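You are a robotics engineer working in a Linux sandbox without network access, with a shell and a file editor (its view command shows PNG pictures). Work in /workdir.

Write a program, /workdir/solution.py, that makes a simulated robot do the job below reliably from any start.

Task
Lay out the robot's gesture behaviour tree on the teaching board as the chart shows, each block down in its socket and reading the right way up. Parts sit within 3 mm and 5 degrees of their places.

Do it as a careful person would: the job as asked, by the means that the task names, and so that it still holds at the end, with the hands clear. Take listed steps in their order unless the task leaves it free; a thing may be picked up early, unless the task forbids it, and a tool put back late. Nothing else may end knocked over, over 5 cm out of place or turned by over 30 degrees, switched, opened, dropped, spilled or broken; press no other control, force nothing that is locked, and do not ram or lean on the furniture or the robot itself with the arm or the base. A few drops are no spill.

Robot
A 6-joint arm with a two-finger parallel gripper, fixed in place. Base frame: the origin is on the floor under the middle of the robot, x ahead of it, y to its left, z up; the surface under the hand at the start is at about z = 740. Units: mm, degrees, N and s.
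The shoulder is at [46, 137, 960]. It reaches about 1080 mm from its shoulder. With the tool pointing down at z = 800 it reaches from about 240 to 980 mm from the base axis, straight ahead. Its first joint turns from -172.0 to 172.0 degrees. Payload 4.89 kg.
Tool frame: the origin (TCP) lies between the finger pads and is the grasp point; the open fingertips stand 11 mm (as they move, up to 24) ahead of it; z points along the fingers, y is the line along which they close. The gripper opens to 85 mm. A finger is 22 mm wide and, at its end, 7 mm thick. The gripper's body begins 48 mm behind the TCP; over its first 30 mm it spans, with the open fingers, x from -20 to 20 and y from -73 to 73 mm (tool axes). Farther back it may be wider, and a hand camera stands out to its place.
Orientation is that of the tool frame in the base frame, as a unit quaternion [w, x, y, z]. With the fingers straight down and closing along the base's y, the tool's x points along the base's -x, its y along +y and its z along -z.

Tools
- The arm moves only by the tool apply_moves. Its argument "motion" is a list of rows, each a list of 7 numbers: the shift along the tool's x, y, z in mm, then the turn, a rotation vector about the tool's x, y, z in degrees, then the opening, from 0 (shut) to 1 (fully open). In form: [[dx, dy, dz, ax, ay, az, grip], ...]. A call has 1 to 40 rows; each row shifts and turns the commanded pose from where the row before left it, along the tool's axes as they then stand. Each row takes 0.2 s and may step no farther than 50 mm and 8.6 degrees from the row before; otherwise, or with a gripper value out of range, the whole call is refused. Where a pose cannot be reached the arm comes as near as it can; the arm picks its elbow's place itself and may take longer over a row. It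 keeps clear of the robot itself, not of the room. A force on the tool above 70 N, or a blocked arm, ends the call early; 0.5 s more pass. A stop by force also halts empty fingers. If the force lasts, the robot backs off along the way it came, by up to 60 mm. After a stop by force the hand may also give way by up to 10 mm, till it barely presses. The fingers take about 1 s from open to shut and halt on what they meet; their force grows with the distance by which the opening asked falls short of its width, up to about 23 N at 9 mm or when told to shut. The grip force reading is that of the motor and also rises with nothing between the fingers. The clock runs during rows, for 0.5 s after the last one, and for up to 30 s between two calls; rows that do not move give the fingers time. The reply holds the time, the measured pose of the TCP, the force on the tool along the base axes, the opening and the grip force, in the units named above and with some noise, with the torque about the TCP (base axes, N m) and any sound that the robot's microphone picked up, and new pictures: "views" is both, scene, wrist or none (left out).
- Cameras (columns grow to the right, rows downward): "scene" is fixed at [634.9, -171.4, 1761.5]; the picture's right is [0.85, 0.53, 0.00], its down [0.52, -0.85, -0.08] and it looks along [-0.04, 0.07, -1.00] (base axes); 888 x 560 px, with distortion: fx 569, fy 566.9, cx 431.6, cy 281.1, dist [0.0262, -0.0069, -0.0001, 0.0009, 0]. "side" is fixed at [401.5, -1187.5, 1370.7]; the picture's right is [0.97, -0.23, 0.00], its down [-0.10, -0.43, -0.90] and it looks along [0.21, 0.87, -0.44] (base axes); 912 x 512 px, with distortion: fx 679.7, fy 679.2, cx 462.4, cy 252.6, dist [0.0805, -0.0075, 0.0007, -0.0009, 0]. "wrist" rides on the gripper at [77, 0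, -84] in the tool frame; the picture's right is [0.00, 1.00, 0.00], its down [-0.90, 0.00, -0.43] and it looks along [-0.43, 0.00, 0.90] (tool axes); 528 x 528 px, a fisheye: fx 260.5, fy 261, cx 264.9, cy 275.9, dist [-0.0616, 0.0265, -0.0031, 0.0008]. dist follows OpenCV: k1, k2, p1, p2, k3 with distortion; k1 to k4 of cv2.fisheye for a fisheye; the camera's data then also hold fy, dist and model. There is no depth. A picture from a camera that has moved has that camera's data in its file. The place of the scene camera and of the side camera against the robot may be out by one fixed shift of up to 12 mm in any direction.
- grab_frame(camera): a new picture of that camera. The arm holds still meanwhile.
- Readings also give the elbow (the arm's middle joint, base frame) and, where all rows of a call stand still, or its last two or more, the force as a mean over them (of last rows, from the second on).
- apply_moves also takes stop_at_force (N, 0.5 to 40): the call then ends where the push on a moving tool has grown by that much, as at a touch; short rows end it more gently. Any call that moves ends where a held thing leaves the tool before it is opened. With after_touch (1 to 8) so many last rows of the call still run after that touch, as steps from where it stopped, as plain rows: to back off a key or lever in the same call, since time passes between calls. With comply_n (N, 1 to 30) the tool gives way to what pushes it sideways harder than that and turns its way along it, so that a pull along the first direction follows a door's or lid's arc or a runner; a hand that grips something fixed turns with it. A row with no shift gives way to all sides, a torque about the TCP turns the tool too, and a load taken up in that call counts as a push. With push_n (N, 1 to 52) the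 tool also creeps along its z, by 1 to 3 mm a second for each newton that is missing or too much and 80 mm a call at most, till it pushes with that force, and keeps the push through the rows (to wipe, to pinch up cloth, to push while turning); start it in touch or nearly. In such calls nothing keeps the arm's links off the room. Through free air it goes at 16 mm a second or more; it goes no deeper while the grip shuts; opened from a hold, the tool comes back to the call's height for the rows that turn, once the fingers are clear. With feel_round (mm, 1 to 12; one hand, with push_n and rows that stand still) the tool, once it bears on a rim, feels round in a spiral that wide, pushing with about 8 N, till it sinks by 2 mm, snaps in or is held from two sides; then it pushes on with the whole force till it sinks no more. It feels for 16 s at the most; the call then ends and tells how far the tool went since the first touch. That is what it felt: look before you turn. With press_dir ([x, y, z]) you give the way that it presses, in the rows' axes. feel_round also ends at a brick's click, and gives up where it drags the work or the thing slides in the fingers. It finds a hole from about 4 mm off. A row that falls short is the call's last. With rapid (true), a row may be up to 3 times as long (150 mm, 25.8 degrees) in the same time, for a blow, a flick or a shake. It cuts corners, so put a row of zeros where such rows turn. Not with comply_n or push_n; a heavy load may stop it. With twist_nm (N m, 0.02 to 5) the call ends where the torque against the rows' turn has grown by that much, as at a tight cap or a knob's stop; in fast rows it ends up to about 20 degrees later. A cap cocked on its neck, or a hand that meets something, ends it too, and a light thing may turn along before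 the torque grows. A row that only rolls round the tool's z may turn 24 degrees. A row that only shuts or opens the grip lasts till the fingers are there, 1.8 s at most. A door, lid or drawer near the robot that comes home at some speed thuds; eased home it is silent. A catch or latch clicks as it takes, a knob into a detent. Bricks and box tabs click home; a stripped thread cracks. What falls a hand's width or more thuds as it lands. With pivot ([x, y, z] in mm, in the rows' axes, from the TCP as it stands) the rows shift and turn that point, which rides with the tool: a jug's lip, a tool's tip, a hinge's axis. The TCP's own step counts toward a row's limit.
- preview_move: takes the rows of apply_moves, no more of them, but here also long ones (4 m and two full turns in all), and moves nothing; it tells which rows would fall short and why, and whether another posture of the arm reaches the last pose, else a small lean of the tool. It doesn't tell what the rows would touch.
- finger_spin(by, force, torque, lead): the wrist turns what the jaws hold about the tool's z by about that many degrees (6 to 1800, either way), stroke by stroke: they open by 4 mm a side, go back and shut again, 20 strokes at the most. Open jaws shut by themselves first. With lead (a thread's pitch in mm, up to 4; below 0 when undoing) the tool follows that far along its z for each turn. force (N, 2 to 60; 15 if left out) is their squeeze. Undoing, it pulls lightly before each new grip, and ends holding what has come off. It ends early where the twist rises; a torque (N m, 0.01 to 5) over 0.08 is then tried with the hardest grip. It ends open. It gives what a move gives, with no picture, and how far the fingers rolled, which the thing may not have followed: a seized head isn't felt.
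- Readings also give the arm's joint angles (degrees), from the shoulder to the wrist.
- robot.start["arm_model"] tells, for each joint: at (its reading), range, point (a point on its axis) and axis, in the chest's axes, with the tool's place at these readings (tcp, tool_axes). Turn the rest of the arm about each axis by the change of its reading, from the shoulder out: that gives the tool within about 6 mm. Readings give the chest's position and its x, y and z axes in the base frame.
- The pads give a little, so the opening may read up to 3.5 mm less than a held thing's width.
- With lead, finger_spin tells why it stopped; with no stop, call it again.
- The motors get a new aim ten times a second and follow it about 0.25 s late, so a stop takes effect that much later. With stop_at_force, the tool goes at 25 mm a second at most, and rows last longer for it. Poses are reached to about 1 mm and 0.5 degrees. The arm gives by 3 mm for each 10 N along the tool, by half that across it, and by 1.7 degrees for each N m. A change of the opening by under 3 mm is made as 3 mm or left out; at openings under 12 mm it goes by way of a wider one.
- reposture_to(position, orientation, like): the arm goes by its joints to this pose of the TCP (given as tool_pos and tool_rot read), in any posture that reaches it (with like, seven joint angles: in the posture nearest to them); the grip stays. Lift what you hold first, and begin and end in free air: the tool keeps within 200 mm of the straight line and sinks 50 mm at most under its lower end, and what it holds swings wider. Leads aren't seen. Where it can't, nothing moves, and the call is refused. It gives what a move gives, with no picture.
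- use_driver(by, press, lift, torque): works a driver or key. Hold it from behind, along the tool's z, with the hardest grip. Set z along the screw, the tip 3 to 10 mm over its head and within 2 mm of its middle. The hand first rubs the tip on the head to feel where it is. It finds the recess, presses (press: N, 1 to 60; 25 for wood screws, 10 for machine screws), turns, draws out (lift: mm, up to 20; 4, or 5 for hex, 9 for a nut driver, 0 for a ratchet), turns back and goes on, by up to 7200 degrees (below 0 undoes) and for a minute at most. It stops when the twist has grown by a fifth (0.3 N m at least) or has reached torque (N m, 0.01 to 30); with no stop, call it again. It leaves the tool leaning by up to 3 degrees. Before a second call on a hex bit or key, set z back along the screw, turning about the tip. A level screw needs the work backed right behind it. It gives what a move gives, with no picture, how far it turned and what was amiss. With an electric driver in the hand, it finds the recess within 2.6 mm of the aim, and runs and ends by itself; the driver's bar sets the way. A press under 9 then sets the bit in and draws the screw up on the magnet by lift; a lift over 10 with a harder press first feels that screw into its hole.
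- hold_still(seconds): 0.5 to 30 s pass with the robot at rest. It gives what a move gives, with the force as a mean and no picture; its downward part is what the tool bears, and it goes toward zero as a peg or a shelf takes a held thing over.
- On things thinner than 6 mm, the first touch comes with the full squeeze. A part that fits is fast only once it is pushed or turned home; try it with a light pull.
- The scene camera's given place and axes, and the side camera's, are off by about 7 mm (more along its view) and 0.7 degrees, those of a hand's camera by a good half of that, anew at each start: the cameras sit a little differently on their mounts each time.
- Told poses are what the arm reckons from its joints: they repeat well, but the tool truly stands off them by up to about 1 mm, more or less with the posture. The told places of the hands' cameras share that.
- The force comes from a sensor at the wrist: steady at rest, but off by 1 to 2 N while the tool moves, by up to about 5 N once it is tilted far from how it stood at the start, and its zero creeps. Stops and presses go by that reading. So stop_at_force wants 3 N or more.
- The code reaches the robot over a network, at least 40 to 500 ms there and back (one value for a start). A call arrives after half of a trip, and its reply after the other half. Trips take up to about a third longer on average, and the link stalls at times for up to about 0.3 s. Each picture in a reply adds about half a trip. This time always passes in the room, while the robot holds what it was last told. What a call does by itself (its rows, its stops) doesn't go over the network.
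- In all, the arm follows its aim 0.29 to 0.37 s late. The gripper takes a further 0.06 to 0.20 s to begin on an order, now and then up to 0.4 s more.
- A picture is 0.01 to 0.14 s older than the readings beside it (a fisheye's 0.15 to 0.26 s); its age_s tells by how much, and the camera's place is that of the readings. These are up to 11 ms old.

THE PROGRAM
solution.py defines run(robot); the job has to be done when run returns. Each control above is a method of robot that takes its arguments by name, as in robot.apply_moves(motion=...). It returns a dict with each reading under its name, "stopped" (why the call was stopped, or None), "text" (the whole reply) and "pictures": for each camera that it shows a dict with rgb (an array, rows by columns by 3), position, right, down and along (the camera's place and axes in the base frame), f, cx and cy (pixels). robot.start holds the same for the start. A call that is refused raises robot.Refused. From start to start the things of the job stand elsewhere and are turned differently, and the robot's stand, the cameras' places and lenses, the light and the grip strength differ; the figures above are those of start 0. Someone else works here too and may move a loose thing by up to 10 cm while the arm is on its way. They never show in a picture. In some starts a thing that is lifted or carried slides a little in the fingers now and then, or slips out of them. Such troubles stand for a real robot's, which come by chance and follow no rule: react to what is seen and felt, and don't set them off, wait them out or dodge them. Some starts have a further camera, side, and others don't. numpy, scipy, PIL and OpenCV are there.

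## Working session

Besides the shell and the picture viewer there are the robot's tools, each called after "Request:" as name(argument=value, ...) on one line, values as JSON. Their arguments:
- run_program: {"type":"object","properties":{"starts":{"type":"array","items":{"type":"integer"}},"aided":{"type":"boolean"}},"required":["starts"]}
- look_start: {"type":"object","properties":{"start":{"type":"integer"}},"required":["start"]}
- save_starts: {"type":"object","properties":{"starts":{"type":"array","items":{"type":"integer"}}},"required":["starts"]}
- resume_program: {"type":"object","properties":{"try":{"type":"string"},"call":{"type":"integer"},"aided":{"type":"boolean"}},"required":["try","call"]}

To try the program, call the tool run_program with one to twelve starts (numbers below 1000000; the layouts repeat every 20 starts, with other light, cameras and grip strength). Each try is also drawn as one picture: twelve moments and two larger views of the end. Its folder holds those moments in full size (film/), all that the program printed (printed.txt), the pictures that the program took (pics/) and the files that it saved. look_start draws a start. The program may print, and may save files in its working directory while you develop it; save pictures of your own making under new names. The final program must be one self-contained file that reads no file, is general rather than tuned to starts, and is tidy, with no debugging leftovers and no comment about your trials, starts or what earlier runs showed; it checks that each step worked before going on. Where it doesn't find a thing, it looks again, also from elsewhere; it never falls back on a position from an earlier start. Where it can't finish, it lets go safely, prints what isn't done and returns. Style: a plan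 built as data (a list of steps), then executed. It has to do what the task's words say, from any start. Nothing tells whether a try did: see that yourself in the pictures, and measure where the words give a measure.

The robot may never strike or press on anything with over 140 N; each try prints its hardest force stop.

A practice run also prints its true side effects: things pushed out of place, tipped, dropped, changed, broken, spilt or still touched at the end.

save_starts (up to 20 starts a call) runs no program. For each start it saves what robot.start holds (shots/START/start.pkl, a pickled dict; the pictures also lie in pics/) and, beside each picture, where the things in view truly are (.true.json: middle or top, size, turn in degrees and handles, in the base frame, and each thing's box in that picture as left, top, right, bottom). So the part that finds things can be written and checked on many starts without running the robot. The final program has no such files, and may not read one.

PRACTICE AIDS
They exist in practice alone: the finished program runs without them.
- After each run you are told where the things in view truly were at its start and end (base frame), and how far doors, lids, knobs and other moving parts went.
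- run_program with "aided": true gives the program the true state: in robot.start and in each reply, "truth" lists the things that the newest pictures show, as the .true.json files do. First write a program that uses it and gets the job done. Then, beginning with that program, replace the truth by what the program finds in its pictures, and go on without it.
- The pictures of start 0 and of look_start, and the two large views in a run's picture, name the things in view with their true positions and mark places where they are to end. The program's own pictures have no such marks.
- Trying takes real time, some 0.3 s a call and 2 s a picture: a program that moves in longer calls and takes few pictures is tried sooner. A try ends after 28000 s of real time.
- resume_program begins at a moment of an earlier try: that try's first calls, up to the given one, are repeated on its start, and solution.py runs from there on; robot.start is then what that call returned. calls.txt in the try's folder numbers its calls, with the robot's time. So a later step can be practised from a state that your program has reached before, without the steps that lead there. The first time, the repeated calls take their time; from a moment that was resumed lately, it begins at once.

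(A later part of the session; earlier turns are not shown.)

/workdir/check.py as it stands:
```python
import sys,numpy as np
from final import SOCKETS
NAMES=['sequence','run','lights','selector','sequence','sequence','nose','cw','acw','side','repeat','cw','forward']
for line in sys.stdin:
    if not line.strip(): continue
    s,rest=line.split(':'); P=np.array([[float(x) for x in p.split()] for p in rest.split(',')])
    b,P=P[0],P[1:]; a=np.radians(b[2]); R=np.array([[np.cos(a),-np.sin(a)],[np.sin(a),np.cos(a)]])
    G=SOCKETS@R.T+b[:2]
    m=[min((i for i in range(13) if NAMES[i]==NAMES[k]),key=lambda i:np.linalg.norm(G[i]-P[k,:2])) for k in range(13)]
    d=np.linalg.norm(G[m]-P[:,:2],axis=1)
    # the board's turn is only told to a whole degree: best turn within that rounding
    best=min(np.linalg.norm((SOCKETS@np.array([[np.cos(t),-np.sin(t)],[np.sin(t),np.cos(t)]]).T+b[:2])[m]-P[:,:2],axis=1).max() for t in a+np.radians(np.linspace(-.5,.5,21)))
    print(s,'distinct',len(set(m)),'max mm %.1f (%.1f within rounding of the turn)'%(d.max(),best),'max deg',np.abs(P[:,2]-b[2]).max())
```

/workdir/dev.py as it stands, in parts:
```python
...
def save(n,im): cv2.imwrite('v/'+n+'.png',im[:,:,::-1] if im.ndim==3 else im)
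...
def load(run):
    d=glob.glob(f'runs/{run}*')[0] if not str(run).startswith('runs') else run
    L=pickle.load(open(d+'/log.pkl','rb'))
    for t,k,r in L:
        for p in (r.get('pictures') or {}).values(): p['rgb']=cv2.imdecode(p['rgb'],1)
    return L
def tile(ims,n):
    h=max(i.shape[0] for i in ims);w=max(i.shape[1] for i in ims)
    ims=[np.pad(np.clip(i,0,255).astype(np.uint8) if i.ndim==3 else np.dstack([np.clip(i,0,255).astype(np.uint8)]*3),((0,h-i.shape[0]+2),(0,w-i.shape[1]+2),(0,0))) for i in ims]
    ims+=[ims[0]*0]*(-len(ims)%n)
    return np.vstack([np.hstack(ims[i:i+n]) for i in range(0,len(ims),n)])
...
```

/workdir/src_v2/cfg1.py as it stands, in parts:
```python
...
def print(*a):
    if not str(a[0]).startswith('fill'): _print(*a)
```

```bash
cd /workdir; python check.py <<'E'
110: 622 25 -89, 621 105 -90, 666 166 -89, 667 96 -89, 667 6 -89, 623 -64 -90, 712 66 -89, 576 170 -89, 576 105 -90, 577 40 -90, 577 -30 -89, 578 -95 -90, 533 -56 -90, 533 -121 -89
111: 684 -112 -90, 774 -72 -90, 729 28 -90, 729 -42 -90, 730 -132 -90, 685 -202 -90, 684 -32 -90, 639 33 -91, 639 -32 -90, 639 -97 -90, 639 -167 -90, 639 -232 -90, 594 -192 -90, 595 -257 -90
112: 624 -62 -87, 620 18 -87, 662 81 -87, 665 10 -87, 671 -79 -87, 630 -152 -87, 712 -17 -87, 572 80 -87, 539 -147 -87, 579 -49 -87, 582 -119 -86, 586 -184 -87, 575 15 -87, 542 -212 -87
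113: 622 -100 -91, 624 -20 -91, 670 39 -91, 668 -31 -91, 666 -121 -91, 620 -190 -91, 712 -62 -91, 580 45 -91, 531 -179 -91, 577 -84 -91, 576 -154 -91, 574 -219 -91, 578 -20 -91, 529 -244 -91
114: 595 -167 -87, 592 -87 -87, 634 -25 -87, 637 -95 -87, 642 -185 -87, 600 -257 -87, 683 -123 -87, 543 -25 -87, 547 -89 -87, 550 -155 -87, 553 -225 -87, 556 -289 -88, 509 -251 -87, 512 -317 -87
115: 655 -103 -86, 650 -23 -86, 691 40 -86, 695 -30 -86, 702 -120 -86, 662 -192 -86, 743 -57 -86, 600 39 -86, 571 -189 -86, 609 -91 -86, 614 -161 -86, 618 -226 -86, 605 -26 -86, 575 -254 -86
116: 647 -158 -91, 738 -120 -91, 695 -19 -91, 693 -89 -91, 692 -179 -91, 645 -248 -91, 648 -78 -91, 605 -12 -91, 604 -78 -91, 602 -143 -91, 601 -213 -91, 600 -278 -91, 556 -236 -91, 554 -302 -91
117: 544 -121 -93, 636 -85 -93, 595 16 -93, 592 -53 -93, 588 -144 -93, 540 -211 -92, 548 -41 -92, 505 25 -93, 503 -39 -93, 499 -104 -93, 496 -174 -93, 493 -239 -93, 450 -197 -93, 447 -261 -93
118: 580 -267 -89, 579 -187 -89, 623 -127 -89, 624 -197 -89, 625 -287 -89, 582 -357 -89, 670 -226 -89, 533 -123 -89, 534 -188 -89, 535 -253 -89, 535 -323 -89, 537 -388 -89, 492 -348 -89, 492 -413 -89
119: 601 -113 -88, 597 -33 -88, 639 29 -87, 642 -41 -88, 646 -131 -88, 604 -203 -88, 689 -69 -87, 550 30 -88, 514 -197 -88, 555 -100 -88, 558 -170 -87, 561 -235 -88, 552 -35 -88, 517 -261 -88
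E
python - <<'E'
import json,glob
for s,(a,b) in ((119,(70,115)),(113,(100,140)),(118,(255,300)),(115,(55,80))):
  print(s,end=': ')
  for f in sorted(glob.glob(f'runs/016_start{s}/pics/*wrist.json')):
    i=int(f.split('/')[-1][:3])
    if a<=i<=b:
        d=json.load(open(f)); print(i,*[round(x) for x in d['position']],end=' | ')
  print()
E
```

```text
110 distinct 13 max mm 1.7 (1.0 within rounding of the turn) max deg 1.0
111 distinct 13 max mm 1.0 (0.9 within rounding of the turn) max deg 1.0
112 distinct 13 max mm 1.3 (1.1 within rounding of the turn) max deg 1.0
113 distinct 13 max mm 0.9 (0.9 within rounding of the turn) max deg 0.0
114 distinct 13 max mm 1.4 (1.1 within rounding of the turn) max deg 1.0
115 distinct 13 max mm 1.1 (1.1 within rounding of the turn) max deg 0.0
116 distinct 13 max mm 1.0 (1.0 within rounding of the turn) max deg 0.0
117 distinct 13 max mm 2.0 (1.1 within rounding of the turn) max deg 1.0
118 distinct 13 max mm 1.0 (0.9 within rounding of the turn) max deg 0.0
119 distinct 13 max mm 2.1 (0.9 within rounding of the turn) max deg 1.0
119: 74 632 3 909 | 76 565 -44 909 | 77 551 -397 909 | 78 486 -445 910 | 83 519 -452 909 | 85 608 -447 909 | 86 562 -429 909 | 88 572 -374 909 | 90 584 -494 910 | 94 583 -483 859 | 103 376 -89 909 | 104 310 -135 908 | 108 309 -136 853 | 110 569 -134 896 | 
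113: 100 476 152 854 | 102 548 -20 894 | 108 614 24 908 | 109 548 -20 909 | 110 661 266 910 | 111 588 231 909 | 115 589 229 856 | 119 648 220 952 | 120 599 282 952 | 121 597 162 952 | 122 708 220 952 | 123 655 195 908 | 125 582 160 908 | 128 582 158 856 | 131 545 -190 896 | 137 613 -146 908 | 139 543 -191 908 | 140 608 -397 908 | 
118: 257 482 -303 909 | 259 414 -350 908 | 260 615 -474 908 | 261 546 -516 908 | 264 546 -516 857 | 267 606 -520 952 | 268 555 -461 953 | 269 557 -581 952 | 270 667 -519 953 | 271 543 -523 909 | 273 468 -555 908 | 276 469 -556 856 | 278 415 -414 895 | 283 482 -370 908 | 284 414 -414 910 | 285 581 -198 954 | 286 533 -338 953 | 288 582 -198 953 | 289 533 -337 953 | 
115: 59 679 84 908 | 60 616 34 908 | 61 662 196 908 | 63 667 104 907 | 64 687 151 907 | 67 721 185 908 | 68 653 140 908 | 72 653 139 855 | 75 619 -36 894 | 
```

```bash
cd /workdir && python - <<'E'
from dev import *
ims=[]
for s,idx in ((119,(78,83,88)),(113,(111,115,119)),(118,(261,264,267)),(115,(22,61,67))):
    for i in idx:
        im=cv2.imread(f'runs/016_start{s}/pics/{i:03d}_wrist.png')
        if im is None: im=cv2.imread(f'runs/016_start{s}/pics/{i-2:03d}_wrist.png')
        im=cv2.resize(im[:,:,::-1],(340,340),interpolation=cv2.INTER_AREA); cv2.putText(im,f'{s}/{i}',(3,15),0,.5,(255,255,0),1); ims.append(im)
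save('a',tile(ims,3))
E
```

```text
(no output)
```

View /workdir/v/a.png

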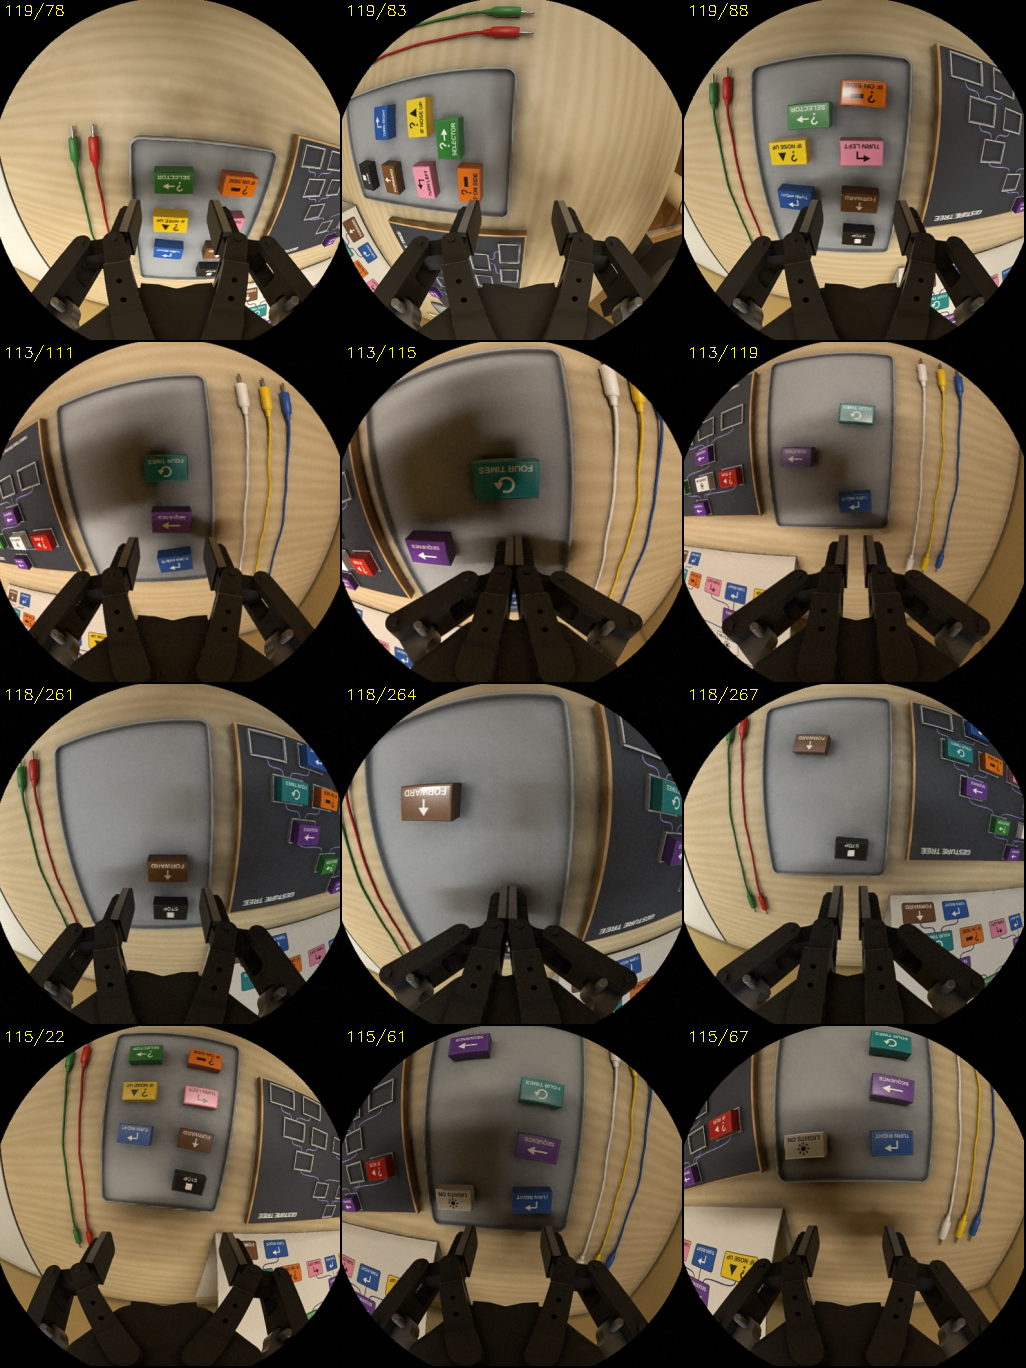

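Request:
run_program(starts=[48211,90437,133002,275568,318744,402953,557320,621186,743099,899915])

```text
start 48211: the program ran to its end; ended at 591 s after 227 calls; force stops 0; side effects: none; picture: runs/017_start48211/film.png
truly, at the start (base frame, mm): teaching board middle [686.0, -111.0, 749.0], turned -90.0 degrees; sequence block middle [613.0, 150.0, 753.0], turned -89.0 degrees; run condition block middle [668.0, 150.0, 753.0], turned -88.0 degrees; lights block middle [723.0, 150.0, 753.0], turned -87.0 degrees; selector block middle [613.0, -442.0, 753.0], turned -87.0 degrees; sequence block middle [723.0, 222.0, 753.0], turned -95.0 degrees; sequence block middle [778.0, 150.0, 753.0], turned -90.0 degrees; nose-up condition block middle [668.0, -442.0, 753.0], turned -89.0 degrees; clockwise block middle [723.0, -442.0, 753.0], turned -93.0 degrees; anticlockwise block middle [668.0, -370.0, 753.0], turned -89.0 degrees; side condition block middle [613.0, -370.0, 753.0], turned -92.0 degrees; repeat block middle [668.0, 222.0, 753.0], turned -94.0 degrees; clockwise block middle [778.0, 222.0, 753.0], turned -85.0 degrees; forward block middle [723.0, -370.0, 753.0], turned -93.0 degrees; red jack plug middle [582.0, -531.0, 746.0], turned -90.0 degrees
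truly, at the end (base frame, mm): teaching board middle [683.0, -112.0, 749.0], turned -90.0 degrees; sequence block middle [774.0, -72.0, 763.0], turned -90.0 degrees; run condition block middle [730.0, 28.0, 763.0], turned -90.0 degrees; lights block middle [729.0, -42.0, 763.0], turned -90.0 degrees; selector block middle [729.0, -132.0, 763.0], turned -90.0 degrees; sequence block middle [683.0, -202.0, 763.0], turned -90.0 degrees; sequence block middle [684.0, -32.0, 763.0], turned -90.0 degrees; nose-up condition block middle [640.0, 33.0, 763.0], turned -90.0 degrees; clockwise block middle [639.0, -32.0, 763.0], turned -90.0 degrees; anticlockwise block middle [639.0, -97.0, 763.0], turned -90.0 degrees; side condition block middle [638.0, -167.0, 763.0], turned -90.0 degrees; repeat block middle [637.0, -231.0, 763.0], turned -90.0 degrees; clockwise block middle [593.0, -192.0, 763.0], turned -91.0 degrees; forward block middle [593.0, -257.0, 763.0], turned -91.0 degrees; block tray middle [695.0, -406.0, 746.0], turned -90.0 degrees; stop block middle [778.0, -370.0, 753.0], turned -94.0 degrees
fill socket 9: stopped in row 10: the held thing left the tool; the commanded pose is now the measured one
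fill socket 9: the block is no longer where it was
fill socket 9: the block is not down in this socket
All blocks are in their sockets.

start 90437: the program ran to its end; ended at 499 s after 191 calls; force stops 0; side effects: none; picture: runs/017_start90437/film.png
truly, at the start (base frame, mm): teaching board middle [544.0, -121.0, 749.0], turned -93.0 degrees; sequence block middle [513.0, 150.0, 753.0], turned -89.0 degrees; run condition block middle [568.0, 150.0, 753.0], turned -88.0 degrees; lights block middle [623.0, 150.0, 753.0], turned -87.0 degrees; selector block middle [513.0, -442.0, 753.0], turned -87.0 degrees; sequence block middle [623.0, 222.0, 753.0], turned -95.0 degrees; sequence block middle [678.0, 150.0, 753.0], turned -90.0 degrees; nose-up condition block middle [568.0, -442.0, 753.0], turned -89.0 degrees; clockwise block middle [623.0, -442.0, 753.0], turned -94.0 degrees; anticlockwise block middle [568.0, -370.0, 753.0], turned -89.0 degrees; side condition block middle [513.0, -370.0, 753.0], turned -92.0 degrees; repeat block middle [568.0, 222.0, 753.0], turned -94.0 degrees; clockwise block middle [678.0, 222.0, 753.0], turned -86.0 degrees; forward block middle [623.0, -370.0, 753.0], turned -93.0 degrees; node tray middle [595.0, 186.0, 746.0], turned -90.0 degrees; white jack plug middle [482.0, 311.0, 746.0], turned -90.0 degrees
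truly, at the end (base frame, mm): teaching board middle [544.0, -121.0, 749.0], turned -93.0 degrees; sequence block middle [636.0, -86.0, 763.0], turned -93.0 degrees; run condition block middle [596.0, 17.0, 763.0], turned -93.0 degrees; lights block middle [592.0, -54.0, 763.0], turned -93.0 degrees; selector block middle [588.0, -143.0, 763.0], turned -93.0 degrees; sequence block middle [539.0, -211.0, 763.0], turned -93.0 degrees; sequence block middle [548.0, -41.0, 763.0], turned -93.0 degrees; nose-up condition block middle [506.0, 26.0, 763.0], turned -93.0 degrees; clockwise block middle [502.0, -40.0, 763.0], turned -93.0 degrees; anticlockwise block middle [500.0, -104.0, 763.0], turned -93.0 degrees; side condition block middle [496.0, -174.0, 763.0], turned -93.0 degrees; repeat block middle [493.0, -239.0, 763.0], turned -93.0 degrees; clockwise block middle [450.0, -197.0, 763.0], turned -93.0 degrees; forward block middle [447.0, -262.0, 763.0], turned -93.0 degrees; block tray middle [595.0, -406.0, 746.0], turned -90.0 degrees; stop block middle [678.0, -370.0, 753.0], turned -94.0 degrees
All blocks are in their sockets.

start 133002: the program ran to its end; ended at 442 s after 198 calls; force stops 1, the hardest at 70 N; side effects: none; picture: runs/017_start133002/film.png
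truly, at the start (base frame, mm): teaching board middle [650.0, -256.0, 749.0], turned -87.0 degrees; sequence block middle [563.0, 0.0, 753.0], turned -89.0 degrees; run condition block middle [618.0, 0.0, 753.0], turned -88.0 degrees; lights block middle [673.0, 0.0, 753.0], turned -87.0 degrees; selector block middle [563.0, -592.0, 753.0], turned -87.0 degrees; sequence block middle [673.0, 72.0, 753.0], turned -95.0 degrees; sequence block middle [728.0, 0.0, 753.0], turned -90.0 degrees; nose-up condition block middle [618.0, -592.0, 753.0], turned -89.0 degrees; clockwise block middle [673.0, -592.0, 753.0], turned -94.0 degrees; anticlockwise block middle [618.0, -520.0, 753.0], turned -89.0 degrees; side condition block middle [563.0, -520.0, 753.0], turned -92.0 degrees; repeat block middle [618.0, 72.0, 753.0], turned -94.0 degrees; clockwise block middle [728.0, 72.0, 753.0], turned -86.0 degrees; forward block middle [673.0, -520.0, 753.0], turned -93.0 degrees; white jack plug middle [532.0, 161.0, 746.0], turned -90.0 degrees; yellow jack plug middle [532.0, 191.0, 746.0], turned -90.0 degrees
truly, at the end (base frame, mm): teaching board middle [650.0, -257.0, 749.0], turned -88.0 degrees; sequence block middle [647.0, -177.0, 763.0], turned -88.0 degrees; run condition block middle [689.0, -115.0, 763.0], turned -87.0 degrees; lights block middle [692.0, -185.0, 763.0], turned -88.0 degrees; selector block middle [695.0, -275.0, 763.0], turned -88.0 degrees; sequence block middle [654.0, -347.0, 763.0], turned -87.0 degrees; sequence block middle [738.0, -213.0, 763.0], turned -88.0 degrees; nose-up condition block middle [599.0, -115.0, 763.0], turned -88.0 degrees; clockwise block middle [564.0, -341.0, 763.0], turned -88.0 degrees; anticlockwise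 block middle [604.0, -244.0, 763.0], turned -88.0 degrees; side condition block middle [607.0, -314.0, 763.0], turned -88.0 degrees; repeat block middle [610.0, -379.0, 763.0], turned -87.0 degrees; clockwise block middle [602.0, -179.0, 763.0], turned -88.0 degrees; forward block middle [566.0, -406.0, 763.0], turned -88.0 degrees; tree chart middle [910.0, -263.0, 873.0], turned -93.0 degrees; stop block middle [728.0, -520.0, 753.0], turned -94.0 degrees
All blocks are in their sockets.

start 275568: the program ran to its end; ended at 520 s after 217 calls; force stops 0; side effects: none; picture: runs/017_start275568/film.png
truly, at the start (base frame, mm): teaching board middle [615.0, -219.0, 749.0], turned -85.0 degrees; sequence block middle [565.0, 47.0, 753.0], turned -87.0 degrees; run condition block middle [620.0, 50.0, 753.0], turned -86.0 degrees; lights block middle [675.0, 52.0, 753.0], turned -85.0 degrees; selector block middle [563.0, -542.0, 753.0], turned -87.0 degrees; sequence block middle [672.0, 124.0, 753.0], turned -93.0 degrees; sequence block middle [730.0, 54.0, 753.0], turned -87.0 degrees; nose-up condition block middle [618.0, -542.0, 753.0], turned -89.0 degrees; clockwise block middle [673.0, -542.0, 753.0], turned -93.0 degrees; anticlockwise block middle [618.0, -470.0, 753.0], turned -89.0 degrees; side condition block middle [563.0, -470.0, 753.0], turned -92.0 degrees; repeat block middle [617.0, 121.0, 753.0], turned -91.0 degrees; clockwise block middle [727.0, 126.0, 753.0], turned -83.0 degrees; forward block middle [673.0, -470.0, 753.0], turned -93.0 degrees; node tray middle [645.0, 87.0, 746.0], turned -88.0 degrees; white jack plug middle [532.0, 211.0, 746.0], turned -90.0 degrees
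truly, at the end (base frame, mm): teaching board middle [614.0, -220.0, 749.0], turned -85.0 degrees; sequence block middle [608.0, -140.0, 763.0], turned -85.0 degrees; run condition block middle [648.0, -77.0, 763.0], turned -85.0 degrees; lights block middle [654.0, -146.0, 763.0], turned -85.0 degrees; selector block middle [661.0, -236.0, 763.0], turned -85.0 degrees; sequence block middle [621.0, -309.0, 763.0], turned -86.0 degrees; sequence block middle [701.0, -172.0, 763.0], turned -85.0 degrees; nose-up condition block middle [558.0, -79.0, 763.0], turned -85.0 degrees; clockwise block middle [563.0, -143.0, 763.0], turned -85.0 degrees; anticlockwise block middle [568.0, -209.0, 763.0], turned -85.0 degrees; side condition block middle [574.0, -278.0, 763.0], turned -85.0 degrees; repeat block middle [579.0, -343.0, 763.0], turned -85.0 degrees; clockwise block middle [531.0, -307.0, 763.0], turned -86.0 degrees; forward block middle [535.0, -371.0, 763.0], turned -85.0 degrees; block tray middle [645.0, -506.0, 746.0], turned -90.0 degrees; stop block middle [728.0, -470.0, 753.0], turned -94.0 degrees
fill socket 4: a finger met something on the way down
fill socket 4: the block is no longer where it was
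fill socket 4: the block has to be set down and gripped anew
All blocks are in their sockets.

start 318744: the program ran to its end; ended at 458 s after 194 calls; force stops 0; side effects: none; picture: runs/017_start318744/film.png
truly, at the start (base frame, mm): teaching board middle [583.0, -150.0, 749.0], turned -91.0 degrees; sequence block middle [513.0, 100.0, 753.0], turned -89.0 degrees; run condition block middle [568.0, 100.0, 753.0], turned -88.0 degrees; lights block middle [623.0, 100.0, 753.0], turned -87.0 degrees; selector block middle [513.0, -490.0, 753.0], turned -87.0 degrees; sequence block middle [623.0, 172.0, 753.0], turned -95.0 degrees; sequence block middle [678.0, 100.0, 753.0], turned -90.0 degrees; nose-up condition block middle [568.0, -490.0, 753.0], turned -89.0 degrees; clockwise block middle [623.0, -490.0, 753.0], turned -94.0 degrees; anticlockwise block middle [569.0, -418.0, 753.0], turned -89.0 degrees; side condition block middle [514.0, -418.0, 753.0], turned -92.0 degrees; repeat block middle [568.0, 172.0, 753.0], turned -94.0 degrees; clockwise block middle [678.0, 172.0, 753.0], turned -86.0 degrees; forward block middle [624.0, -418.0, 753.0], turned -93.0 degrees; stop block middle [679.0, -418.0, 753.0], turned -94.0 degrees; block tray middle [595.0, -454.0, 746.0], turned -90.0 degrees
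truly, at the end (base frame, mm): teaching board middle [583.0, -150.0, 749.0], turned -91.0 degrees; sequence block middle [674.0, -112.0, 763.0], turned -91.0 degrees; run condition block middle [631.0, -11.0, 763.0], turned -91.0 degrees; lights block middle [629.0, -81.0, 763.0], turned -91.0 degrees; selector block middle [627.0, -171.0, 763.0], turned -91.0 degrees; sequence block middle [581.0, -240.0, 763.0], turned -91.0 degrees; sequence block middle [585.0, -70.0, 763.0], turned -91.0 degrees; nose-up condition block middle [541.0, -4.0, 763.0], turned -91.0 degrees; clockwise block middle [492.0, -229.0, 763.0], turned -91.0 degrees; anticlockwise block middle [539.0, -134.0, 763.0], turned -91.0 degrees; side condition block middle [537.0, -204.0, 763.0], turned -91.0 degrees; repeat block middle [536.0, -269.0, 763.0], turned -91.0 degrees; clockwise block middle [539.0, -69.0, 763.0], turned -91.0 degrees; forward block middle [490.0, -293.0, 763.0], turned -91.0 degrees; tree chart middle [837.0, -147.0, 873.0], turned -91.0 degrees; node tray middle [595.0, 136.0, 746.0], turned -90.0 degrees
All blocks are in their sockets.

start 402953: the program ran to its end; ended at 515 s after 215 calls; force stops 0; side effects: none; picture: runs/017_start402953/film.png
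truly, at the start (base frame, mm): teaching board middle [622.0, -101.0, 749.0], turned -91.0 degrees; sequence block middle [552.0, 152.0, 753.0], turned -91.0 degrees; run condition block middle [607.0, 150.0, 753.0], turned -90.0 degrees; lights block middle [662.0, 149.0, 753.0], turned -89.0 degrees; selector block middle [563.0, -442.0, 753.0], turned -87.0 degrees; sequence block middle [664.0, 221.0, 753.0], turned -97.0 degrees; sequence block middle [717.0, 147.0, 753.0], turned -92.0 degrees; nose-up condition block middle [618.0, -442.0, 753.0], turned -89.0 degrees; clockwise block middle [673.0, -442.0, 753.0], turned -93.0 degrees; anticlockwise block middle [618.0, -370.0, 753.0], turned -89.0 degrees; side condition block middle [563.0, -370.0, 753.0], turned -92.0 degrees; repeat block middle [609.0, 222.0, 753.0], turned -95.0 degrees; clockwise block middle [719.0, 219.0, 753.0], turned -87.0 degrees; forward block middle [673.0, -370.0, 753.0], turned -93.0 degrees; block tray middle [645.0, -406.0, 746.0], turned -90.0 degrees; red jack plug middle [532.0, -531.0, 746.0], turned -90.0 degrees
truly, at the end (base frame, mm): teaching board middle [621.0, -101.0, 749.0], turned -91.0 degrees; sequence block middle [623.0, -21.0, 763.0], turned -91.0 degrees; run condition block middle [668.0, 38.0, 763.0], turned -91.0 degrees; lights block middle [668.0, -32.0, 763.0], turned -91.0 degrees; selector block middle [666.0, -122.0, 763.0], turned -91.0 degrees; sequence block middle [620.0, -191.0, 763.0], turned -91.0 degrees; sequence block middle [712.0, -63.0, 763.0], turned -91.0 degrees; nose-up condition block middle [579.0, 44.0, 763.0], turned -91.0 degrees; clockwise block middle [530.0, -180.0, 763.0], turned -91.0 degrees; anticlockwise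 block middle [576.0, -86.0, 763.0], turned -91.0 degrees; side condition block middle [575.0, -156.0, 763.0], turned -91.0 degrees; repeat block middle [575.0, -221.0, 763.0], turned -91.0 degrees; clockwise block middle [577.0, -21.0, 763.0], turned -91.0 degrees; forward block middle [529.0, -245.0, 763.0], turned -91.0 degrees; node tray middle [635.0, 185.0, 746.0], turned -92.0 degrees; block tray middle [645.0, -406.0, 746.0], turned -90.0 degrees
fill socket 4: a finger met something on the way down
fill socket 4: the block is no longer where it was
fill socket 4: the block has to be set down and gripped anew
All blocks are in their sockets.

start 557320: the program ran to its end; ended at 510 s after 207 calls; force stops 0; side effects: none; picture: runs/017_start557320/film.png
truly, at the start (base frame, mm): teaching board middle [657.0, -110.0, 749.0], turned -93.0 degrees; sequence block middle [613.0, 150.0, 753.0], turned -89.0 degrees; run condition block middle [668.0, 150.0, 753.0], turned -88.0 degrees; lights block middle [723.0, 150.0, 753.0], turned -87.0 degrees; selector block middle [613.0, -442.0, 753.0], turned -87.0 degrees; sequence block middle [723.0, 222.0, 753.0], turned -95.0 degrees; sequence block middle [778.0, 150.0, 753.0], turned -90.0 degrees; nose-up condition block middle [668.0, -442.0, 753.0], turned -89.0 degrees; clockwise block middle [723.0, -442.0, 753.0], turned -93.0 degrees; anticlockwise block middle [668.0, -370.0, 753.0], turned -89.0 degrees; side condition block middle [613.0, -370.0, 753.0], turned -92.0 degrees; repeat block middle [668.0, 222.0, 753.0], turned -94.0 degrees; clockwise block middle [778.0, 222.0, 753.0], turned -85.0 degrees; forward block middle [723.0, -370.0, 753.0], turned -93.0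 degrees; block tray middle [695.0, -406.0, 746.0], turned -90.0 degrees; stop block middle [778.0, -370.0, 753.0], turned -94.0 degrees
truly, at the end (base frame, mm): teaching board middle [655.0, -112.0, 749.0], turned -94.0 degrees; sequence block middle [748.0, -78.0, 763.0], turned -94.0 degrees; run condition block middle [709.0, 25.0, 763.0], turned -94.0 degrees; lights block middle [705.0, -45.0, 763.0], turned -94.0 degrees; selector block middle [699.0, -135.0, 763.0], turned -93.0 degrees; sequence block middle [650.0, -202.0, 763.0], turned -94.0 degrees; sequence block middle [660.0, -33.0, 763.0], turned -93.0 degrees; nose-up condition block middle [619.0, 35.0, 763.0], turned -94.0 degrees; clockwise block middle [615.0, -30.0, 763.0], turned -93.0 degrees; anticlockwise block middle [611.0, -95.0, 763.0], turned -93.0 degrees; side condition block middle [607.0, -165.0, 763.0], turned -94.0 degrees; repeat block middle [603.0, -230.0, 763.0], turned -94.0 degrees; clockwise block middle [560.0, -187.0, 763.0], turned -94.0 degrees; forward block middle [556.0, -252.0, 763.0], turned -94.0 degrees; node tray middle [695.0, 186.0, 746.0], turned -90.0 degrees; block tray middle [695.0, -406.0, 746.0], turned -90.0 degrees
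fill socket 2: the fingers shut to 0 mm, not 40
All blocks are in their sockets.

start 621186: the program ran to its end; ended at 470 s after 196 calls; force stops 0; side effects: none; picture: runs/017_start621186/film.png
truly, at the start (base frame, mm): teaching board middle [615.0, -64.0, 749.0], turned -94.0 degrees; sequence block middle [563.0, 200.0, 753.0], turned -89.0 degrees; run condition block middle [618.0, 200.0, 753.0], turned -88.0 degrees; lights block middle [673.0, 200.0, 753.0], turned -87.0 degrees; selector block middle [563.0, -392.0, 753.0], turned -87.0 degrees; sequence block middle [673.0, 272.0, 753.0], turned -95.0 degrees; sequence block middle [728.0, 200.0, 753.0], turned -90.0 degrees; nose-up condition block middle [618.0, -392.0, 753.0], turned -89.0 degrees; clockwise block middle [673.0, -392.0, 753.0], turned -94.0 degrees; anticlockwise block middle [618.0, -320.0, 753.0], turned -89.0 degrees; side condition block middle [563.0, -320.0, 753.0], turned -92.0 degrees; repeat block middle [618.0, 272.0, 753.0], turned -94.0 degrees; clockwise block middle [728.0, 272.0, 753.0], turned -86.0 degrees; forward block middle [673.0, -320.0, 753.0], turned -93.0 degrees; white jack plug middle [532.0, 361.0, 746.0], turned -90.0 degrees; yellow jack plug middle [532.0, 391.0, 746.0], turned -90.0 degrees
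truly, at the end (base frame, mm): teaching board middle [613.0, -65.0, 749.0], turned -94.0 degrees; sequence block middle [706.0, -31.0, 763.0], turned -94.0 degrees; run condition block middle [669.0, 71.0, 763.0], turned -94.0 degrees; lights block middle [663.0, 2.0, 763.0], turned -94.0 degrees; selector block middle [657.0, -88.0, 763.0], turned -94.0 degrees; sequence block middle [607.0, -154.0, 763.0], turned -94.0 degrees; sequence block middle [619.0, 15.0, 763.0], turned -94.0 degrees; nose-up condition block middle [579.0, 83.0, 763.0], turned -94.0 degrees; clockwise block middle [575.0, 18.0, 763.0], turned -94.0 degrees; anticlockwise block middle [570.0, -47.0, 763.0], turned -94.0 degrees; side condition block middle [564.0, -116.0, 763.0], turned -94.0 degrees; repeat block middle [560.0, -181.0, 763.0], turned -94.0 degrees; clockwise block middle [518.0, -138.0, 763.0], turned -94.0 degrees; forward block middle [513.0, -203.0, 763.0], turned -94.0 degrees; node tray middle [645.0, 236.0, 746.0], turned -90.0 degrees; block tray middle [645.0, -356.0, 746.0], turned -90.0 degrees
fill socket 5: stopped in row 4: the held thing left the tool; the commanded pose is now the measured one
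All blocks are in their sockets.

start 743099: the program ran to its end; ended at 467 s after 194 calls; force stops 0; side effects: none; picture: runs/017_start743099/film.png
truly, at the start (base frame, mm): teaching board middle [601.0, -113.0, 749.0], turned -88.0 degrees; sequence block middle [563.0, 156.0, 753.0], turned -93.0 degrees; run condition block middle [618.0, 153.0, 753.0], turned -92.0 degrees; lights block middle [672.0, 150.0, 753.0], turned -90.0 degrees; selector block middle [563.0, -442.0, 753.0], turned -87.0 degrees; sequence block middle [677.0, 222.0, 753.0], turned -99.0 degrees; sequence block middle [727.0, 146.0, 753.0], turned -93.0 degrees; nose-up condition block middle [618.0, -442.0, 753.0], turned -89.0 degrees; clockwise block middle [673.0, -442.0, 753.0], turned -94.0 degrees; anticlockwise block middle [618.0, -370.0, 753.0], turned -89.0 degrees; side condition block middle [563.0, -370.0, 753.0], turned -92.0 degrees; repeat block middle [622.0, 225.0, 753.0], turned -97.0 degrees; clockwise block middle [732.0, 218.0, 753.0], turned -89.0 degrees; forward block middle [673.0, -370.0, 753.0], turned -93.0 degrees; white jack plug middle [532.0, 311.0, 746.0], turned -90.0 degrees; yellow jack plug middle [532.0, 341.0, 746.0], turned -90.0 degrees
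truly, at the end (base frame, mm): teaching board middle [601.0, -113.0, 749.0], turned -88.0 degrees; sequence block middle [597.0, -33.0, 763.0], turned -88.0 degrees; run condition block middle [640.0, 28.0, 763.0], turned -88.0 degrees; lights block middle [643.0, -41.0, 763.0], turned -88.0 degrees; selector block middle [647.0, -131.0, 763.0], turned -88.0 degrees; sequence block middle [605.0, -203.0, 763.0], turned -88.0 degrees; sequence block middle [689.0, -69.0, 763.0], turned -88.0 degrees; nose-up condition block middle [550.0, 30.0, 763.0], turned -88.0 degrees; clockwise block middle [514.0, -197.0, 763.0], turned -88.0 degrees; anticlockwise block middle [555.0, -100.0, 763.0], turned -88.0 degrees; side condition block middle [558.0, -170.0, 763.0], turned -88.0 degrees; repeat block middle [561.0, -234.0, 763.0], turned -88.0 degrees; clockwise block middle [553.0, -35.0, 763.0], turned -88.0 degrees; forward block middle [517.0, -262.0, 763.0], turned -87.0 degrees; block tray middle [645.0, -406.0, 746.0], turned -90.0 degrees; stop block middle [728.0, -370.0, 753.0], turned -94.0 degrees
All blocks are in their sockets.

start 899915: the program ran to its end; ended at 453 s after 192 calls; force stops 0; side effects: none; picture: runs/017_start899915/film.png
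truly, at the start (base frame, mm): teaching board middle [656.0, -103.0, 749.0], turned -86.0 degrees; sequence block middle [563.0, 150.0, 753.0], turned -89.0 degrees; run condition block middle [618.0, 150.0, 753.0], turned -88.0 degrees; lights block middle [673.0, 150.0, 753.0], turned -87.0 degrees; selector block middle [554.0, -440.0, 753.0], turned -89.0 degrees; sequence block middle [673.0, 222.0, 753.0], turned -95.0 degrees; sequence block middle [728.0, 150.0, 753.0], turned -90.0 degrees; nose-up condition block middle [609.0, -442.0, 753.0], turned -91.0 degrees; clockwise block middle [663.0, -444.0, 753.0], turned -96.0 degrees; anticlockwise block middle [611.0, -370.0, 753.0], turned -91.0 degrees; side condition block middle [556.0, -368.0, 753.0], turned -94.0 degrees; repeat block middle [618.0, 222.0, 753.0], turned -94.0 degrees; clockwise block middle [728.0, 222.0, 753.0], turned -86.0 degrees; forward block middle [666.0, -372.0, 753.0], turned -95.0 degrees; red jack plug middle [532.0, -531.0, 746.0], turned -90.0 degrees; block tray middle [637.0, -407.0, 746.0], turned -92.0 degrees
truly, at the end (base frame, mm): teaching board middle [655.0, -104.0, 749.0], turned -86.0 degrees; sequence block middle [650.0, -23.0, 763.0], turned -86.0 degrees; run condition block middle [690.0, 40.0, 763.0], turned -86.0 degrees; lights block middle [696.0, -31.0, 763.0], turned -86.0 degrees; selector block middle [702.0, -120.0, 763.0], turned -86.0 degrees; sequence block middle [662.0, -193.0, 763.0], turned -86.0 degrees; sequence block middle [742.0, -57.0, 763.0], turned -86.0 degrees; nose-up condition block middle [600.0, 38.0, 763.0], turned -86.0 degrees; clockwise block middle [571.0, -190.0, 763.0], turned -86.0 degrees; anticlockwise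 block middle [609.0, -92.0, 763.0], turned -86.0 degrees; side condition block middle [614.0, -161.0, 763.0], turned -86.0 degrees; repeat block middle [619.0, -226.0, 763.0], turned -86.0 degrees; clockwise block middle [604.0, -27.0, 763.0], turned -86.0 degrees; forward block middle [576.0, -255.0, 763.0], turned -86.0 degrees; tree chart middle [900.0, -110.0, 873.0], turned -90.0 degrees; stop block middle [721.0, -374.0, 753.0], turned -96.0 degrees
All blocks are in their sockets.
```

```bash
cd /workdir; ls runs | tail -15; ls runs/017_start133002; cat runs/017_start133002/printed.txt; wc -l runs/017_start133002/calls.txt; head -150 runs/017_start133002/calls.txt
```

```text
016_start115
016_start116
016_start117
016_start118
016_start119
017_start133002
017_start275568
017_start318744
017_start402953
017_start48211
017_start557320
017_start621186
017_start743099
017_start899915
017_start90437
calls.txt
film
film.png
pics
printed.txt
solution.py
All blocks are in their sockets.
198 runs/017_start133002/calls.txt
1 5.8 s apply_moves
2 8.0 s apply_moves
3 11.7 s apply_moves
4 15.2 s apply_moves
5 17.4 s apply_moves
6 20.7 s apply_moves
7 24.2 s apply_moves
8 26.4 s apply_moves
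9 29.1 s apply_moves
10 30.9 s apply_moves
11 32.8 s apply_moves
12 34.8 s apply_moves
13 36.9 s apply_moves
14 40.4 s apply_moves
15 47.3 s apply_moves
16 50.5 s apply_moves
17 55.8 s apply_moves
18 58.0 s apply_moves
19 60.8 s apply_moves
20 64.1 s apply_moves
21 65.7 s apply_moves
22 67.2 s apply_moves
23 69.8 s apply_moves
24 71.3 s apply_moves
25 72.8 s apply_moves
26 74.1 s apply_moves
27 75.3 s apply_moves
28 76.8 s apply_moves
29 78.2 s apply_moves
30 80.1 s apply_moves
31 82.5 s apply_moves
32 85.3 s apply_moves
33 87.3 s apply_moves
34 89.8 s apply_moves
35 93.1 s apply_moves
36 95.3 s apply_moves
37 97.0 s apply_moves
38 99.0 s apply_moves
39 100.5 s apply_moves
40 102.0 s apply_moves
41 103.3 s apply_moves
42 104.8 s apply_moves
43 106.2 s apply_moves
44 108.1 s apply_moves
45 110.4 s apply_moves
46 113.0 s apply_moves
47 115.4 s apply_moves
48 117.7 s apply_moves
49 120.9 s apply_moves
50 122.4 s apply_moves
51 123.9 s apply_moves
52 126.3 s apply_moves
53 127.8 s apply_moves
54 129.6 s apply_moves
55 131.0 s apply_moves
56 132.5 s apply_moves
57 134.5 s apply_moves
58 136.9 s apply_moves
59 140.4 s apply_moves
60 142.6 s apply_moves
61 144.8 s apply_moves
62 148.1 s apply_moves
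63 149.7 s apply_moves
64 151.4 s apply_moves
65 154.6 s apply_moves
66 156.1 s apply_moves
67 157.8 s apply_moves
68 159.3 s apply_moves
69 164.8 s apply_moves
70 166.2 s apply_moves
71 167.6 s apply_moves
72 169.5 s apply_moves
73 171.6 s apply_moves
74 174.8 s apply_moves
75 177.4 s apply_moves
76 180.0 s apply_moves
77 183.3 s apply_moves
78 184.9 s apply_moves
79 186.6 s apply_moves
80 189.1 s apply_moves
81 190.6 s apply_moves
82 192.1 s apply_moves
83 193.4 s apply_moves
84 194.7 s apply_moves
85 196.1 s apply_moves
86 198.2 s apply_moves
87 200.8 s apply_moves
88 204.0 s apply_moves
89 206.2 s apply_moves
90 208.9 s apply_moves
91 212.1 s apply_moves
92 213.8 s apply_moves
93 215.4 s apply_moves
94 218.9 s apply_moves
95 220.4 s apply_moves
96 222.2 s apply_moves
97 223.7 s apply_moves
98 225.1 s apply_moves
99 227.2 s apply_moves
100 229.6 s apply_moves
101 232.1 s apply_moves
102 234.3 s apply_moves
103 236.8 s apply_moves
104 240.2 s apply_moves
105 241.8 s apply_moves
106 243.3 s apply_moves
107 246.9 s apply_moves
108 248.5 s apply_moves
109 250.1 s apply_moves
110 251.4 s apply_moves
111 252.8 s apply_moves
112 254.7 s apply_moves
113 256.9 s apply_moves
114 260.1 s apply_moves
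115 262.5 s apply_moves
116 264.9 s apply_moves
117 268.2 s apply_moves
118 269.8 s apply_moves
119 271.3 s apply_moves
120 274.3 s apply_moves
121 275.8 s apply_moves
122 277.7 s apply_moves
123 279.3 s apply_moves
124 280.8 s apply_moves
125 282.8 s apply_moves
126 285.3 s apply_moves
127 288.4 s apply_moves
128 290.9 s apply_moves
129 293.6 s apply_moves
130 296.8 s apply_moves
131 298.4 s apply_moves
132 300.1 s apply_moves
133 302.8 s apply_moves
134 304.3 s apply_moves
135 306.1 s apply_moves
136 307.6 s apply_moves
137 309.0 s apply_moves
138 311.1 s apply_moves
139 313.6 s apply_moves
140 316.3 s apply_moves
141 318.6 s apply_moves
142 321.2 s apply_moves
143 324.4 s apply_moves
144 326.0 s apply_moves
145 327.5 s apply_moves
146 330.2 s apply_moves
147 331.7 s apply_moves
148 333.3 s apply_moves
149 334.6 s apply_moves
150 339.8 s apply_moves
```

```bash
cd /workdir; wc -l solution.py src/*; cat mk.sh; cat check.py
```

```text
  1359 solution.py
    91 src/10_head.py
   200 src/20_geom.py
    79 src/30_board.py
    45 src/40_chart.py
   167 src/45_label.py
   112 src/50_shape.py
   111 src/60_arm.py
   506 src/70_job.py
    48 src/80_plan.py
     5 src/cfg1.py
    13 src/cfg2.py
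    15 src/cfg3.py
    84 src/devwrap.py
    25 src/inject.py
    15 src/rec.py
    91 src/x1.py
  2966 total
#!/bin/bash
cd /workdir
cat src/[1-8][05]_*.py > final.py
cat final.py src/devwrap.py > lib.py
if [ "$1" = final ]; then cp final.py solution.py; else cat lib.py $1 > solution.py </dev/null; fi
python -c "import solution"
import sys,numpy as np
from final import SOCKETS
NAMES=['sequence','run','lights','selector','sequence','sequence','nose','cw','acw','side','repeat','cw','forward']
for line in sys.stdin:
    if not line.strip(): continue
    s,rest=line.split(':'); P=np.array([[float(x) for x in p.split()] for p in rest.split(',')])
    b,P=P[0],P[1:]; a=np.radians(b[2]); R=np.array([[np.cos(a),-np.sin(a)],[np.sin(a),np.cos(a)]])
    G=SOCKETS@R.T+b[:2]
    m=[min((i for i in range(13) if NAMES[i]==NAMES[k]),key=lambda i:np.linalg.norm(G[i]-P[k,:2])) for k in range(13)]
    d=np.linalg.norm(G[m]-P[:,:2],axis=1)
    # the board's turn is only told to a whole degree: best turn within that rounding
    best=min(np.linalg.norm((SOCKETS@np.array([[np.cos(t),-np.sin(t)],[np.sin(t),np.cos(t)]]).T+b[:2])[m]-P[:,:2],axis=1).max() for t in a+np.radians(np.linspace(-.5,.5,21)))
    print(s,'distinct',len(set(m)),'max mm %.1f (%.1f within rounding of the turn)'%(d.max(),best),'max deg',np.abs(P[:,2]-b[2]).max())
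```

```bash
cd /workdir; tail -48 runs/017_start133002/calls.txt; cat src/60_arm.py; ls runs/017_start133002/pics | wc -l; ls runs/017_start133002/film
```

```text
151 341.2 s apply_moves
152 342.6 s apply_moves
153 344.5 s apply_moves
154 346.7 s apply_moves
155 350.3 s apply_moves
156 352.5 s apply_moves
157 354.9 s apply_moves
158 358.2 s apply_moves
159 359.8 s apply_moves
160 361.5 s apply_moves
161 365.4 s apply_moves
162 366.9 s apply_moves
163 368.7 s apply_moves
164 369.9 s apply_moves
165 371.4 s apply_moves
166 373.5 s apply_moves
167 375.9 s apply_moves
168 378.6 s apply_moves
169 380.9 s apply_moves
170 383.7 s apply_moves
171 386.9 s apply_moves
172 388.4 s apply_moves
173 389.9 s apply_moves
174 392.5 s apply_moves
175 394.0 s apply_moves
176 395.7 s apply_moves
177 397.1 s apply_moves
178 398.6 s apply_moves
179 400.4 s apply_moves
180 402.7 s apply_moves
181 405.3 s apply_moves
182 407.7 s apply_moves
183 410.1 s apply_moves
184 413.3 s apply_moves
185 415.3 s apply_moves
186 416.9 s apply_moves
187 419.0 s apply_moves
188 420.5 s apply_moves
189 422.4 s apply_moves
190 423.8 s apply_moves
191 425.2 s apply_moves
192 427.3 s apply_moves
193 429.8 s apply_moves
194 432.9 s apply_moves
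195 435.1 s apply_moves
196 437.3 s apply_moves
197 439.5 s apply_moves
198 442.2 s apply_moves
# ---------------------------------------------------------------- the arm

def tool_at(position, heading=0.0, pitch=0.0):
    """The hand pointing down. At heading 0 its camera looks ahead; pitch swings the fingers ahead."""
    return frame(position, turn([0, 0, heading]) @ turn([0, -pitch, 0]) @ TOOL_DOWN)


def heading_of(tool):
    return yaw_of(tool @ frame(rotation=TOOL_DOWN))


def raised(pose, height):
    return frame((0, 0, height)) @ pose


def at_height(pose, z):
    return raised(pose, z - pose[2, 3])


def tips_ahead(opening):
    """How far the fingertips stand ahead of the tool's origin; they advance as they shut."""
    return 24 - 13 * (opening / FULL_OPENING) ** 1.6


def within_reach(pose):
    """A pose of the upright hand, drawn in or pushed out to where the arm can hold it."""
    radial = pose[:2, 3] - FIRST_AXIS
    distance = np.linalg.norm(radial)
    allowed = np.clip(distance, 230, 1115 - pose[2, 3] / 4)
    return frame((*radial * (allowed / distance - 1), 0)) @ pose


class Arm:
    """Moves in the base frame. `aim` is the pose that the hand holds, less its scatter."""

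    def __init__(self, robot):
        self.robot = robot
        self.reading = robot.start
        self.aim = self.pose
        self.opening = FULL_OPENING
        self.mount = np.zeros(6)

    @property
    def pose(self):
        return tool_pose(self.reading)

    @property
    def view(self):
        return View(self.reading, mount=self.mount)

    def still(self, count):
        return [[0.0] * 6 + [self.opening / FULL_OPENING]] * count

    def rows_through(self, poses, stride):
        """Straight lines with a pause at each corner. The wrist never turns through its back."""
        rows, here = [], self.aim
        for pose in poses:
            shift = pose[:3, 3] - here[:3, 3]
            twist = Rotation.from_matrix(here[:3, :3].T @ pose[:3, :3]).as_rotvec(degrees=True)
            if abs(heading_of(pose) - heading_of(here)) > 180:
                twist *= 1 - 360 / np.linalg.norm(twist)
            length = max(np.linalg.norm(shift) / stride, np.linalg.norm(twist) / 8)
            count = math.ceil(length)
            for i in range(count):
                axes = here[:3, :3] @ turn(twist * i / count)
                rows.append([*map(float, shift @ axes / count), *map(float, twist / count),
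                             self.opening / FULL_OPENING])
            rows += self.still(int(length > 0.2))
            here = pose
        return rows

    def apply(self, rows, views="none", **options):
        """Run the rows. Returns why the arm was stopped, or None."""
        while rows:
            motion, rows = rows[:40], rows[40:]
            try:
                self.reading = self.robot.apply_moves(motion=motion, views="none" if rows else views,
                                                      **options)
            except self.robot.Refused as refusal:
                raise Trouble(f"a move was refused: {refusal}") from refusal
            self.aim = self.pose
            if self.reading["stopped"]:
                break
        return self.reading["stopped"]

    def move(self, *poses, stride=40.0, views="none"):
        """Go through the poses in free air and come to rest."""
        stopped = self.apply(self.rows_through(poses, stride) + self.still(1), views)
        if stopped:
            raise Trouble(stopped)
        miss = self.pose[:3, 3] - poses[-1][:3, 3]
        if np.linalg.norm(miss) > 8:
            raise Trouble("the arm did not reach its goal")
        if np.linalg.norm(miss) < 1.5:
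            self.aim = frame(-0.7 * miss) @ self.pose

    def look(self, *poses):
        """Go through the poses and take a picture with the hand camera."""
        self.move(*poses, views="wrist")
        return self.view

    def feel(self, pose, stride=5.0):
        """Go slowly toward a pose, up to a light touch. Returns how far short the hand stayed."""
        self.apply(self.rows_through([pose], stride) + self.still(1), stop_at_force=TOUCH_FORCE)
        return float(np.linalg.norm(self.pose[:3, 3] - pose[:3, 3]))

    def set_opening(self, opening, views="none"):
        self.opening = opening
        self.apply(self.still(2), views)


200
00_0s.png
01_24s.png
02_47s.png
03_73s.png
04_99s.png
05_126s.png
06_151s.png
07_195s.png
08_247s.png
09_308s.png
10_362s.png
11_442s.png
```

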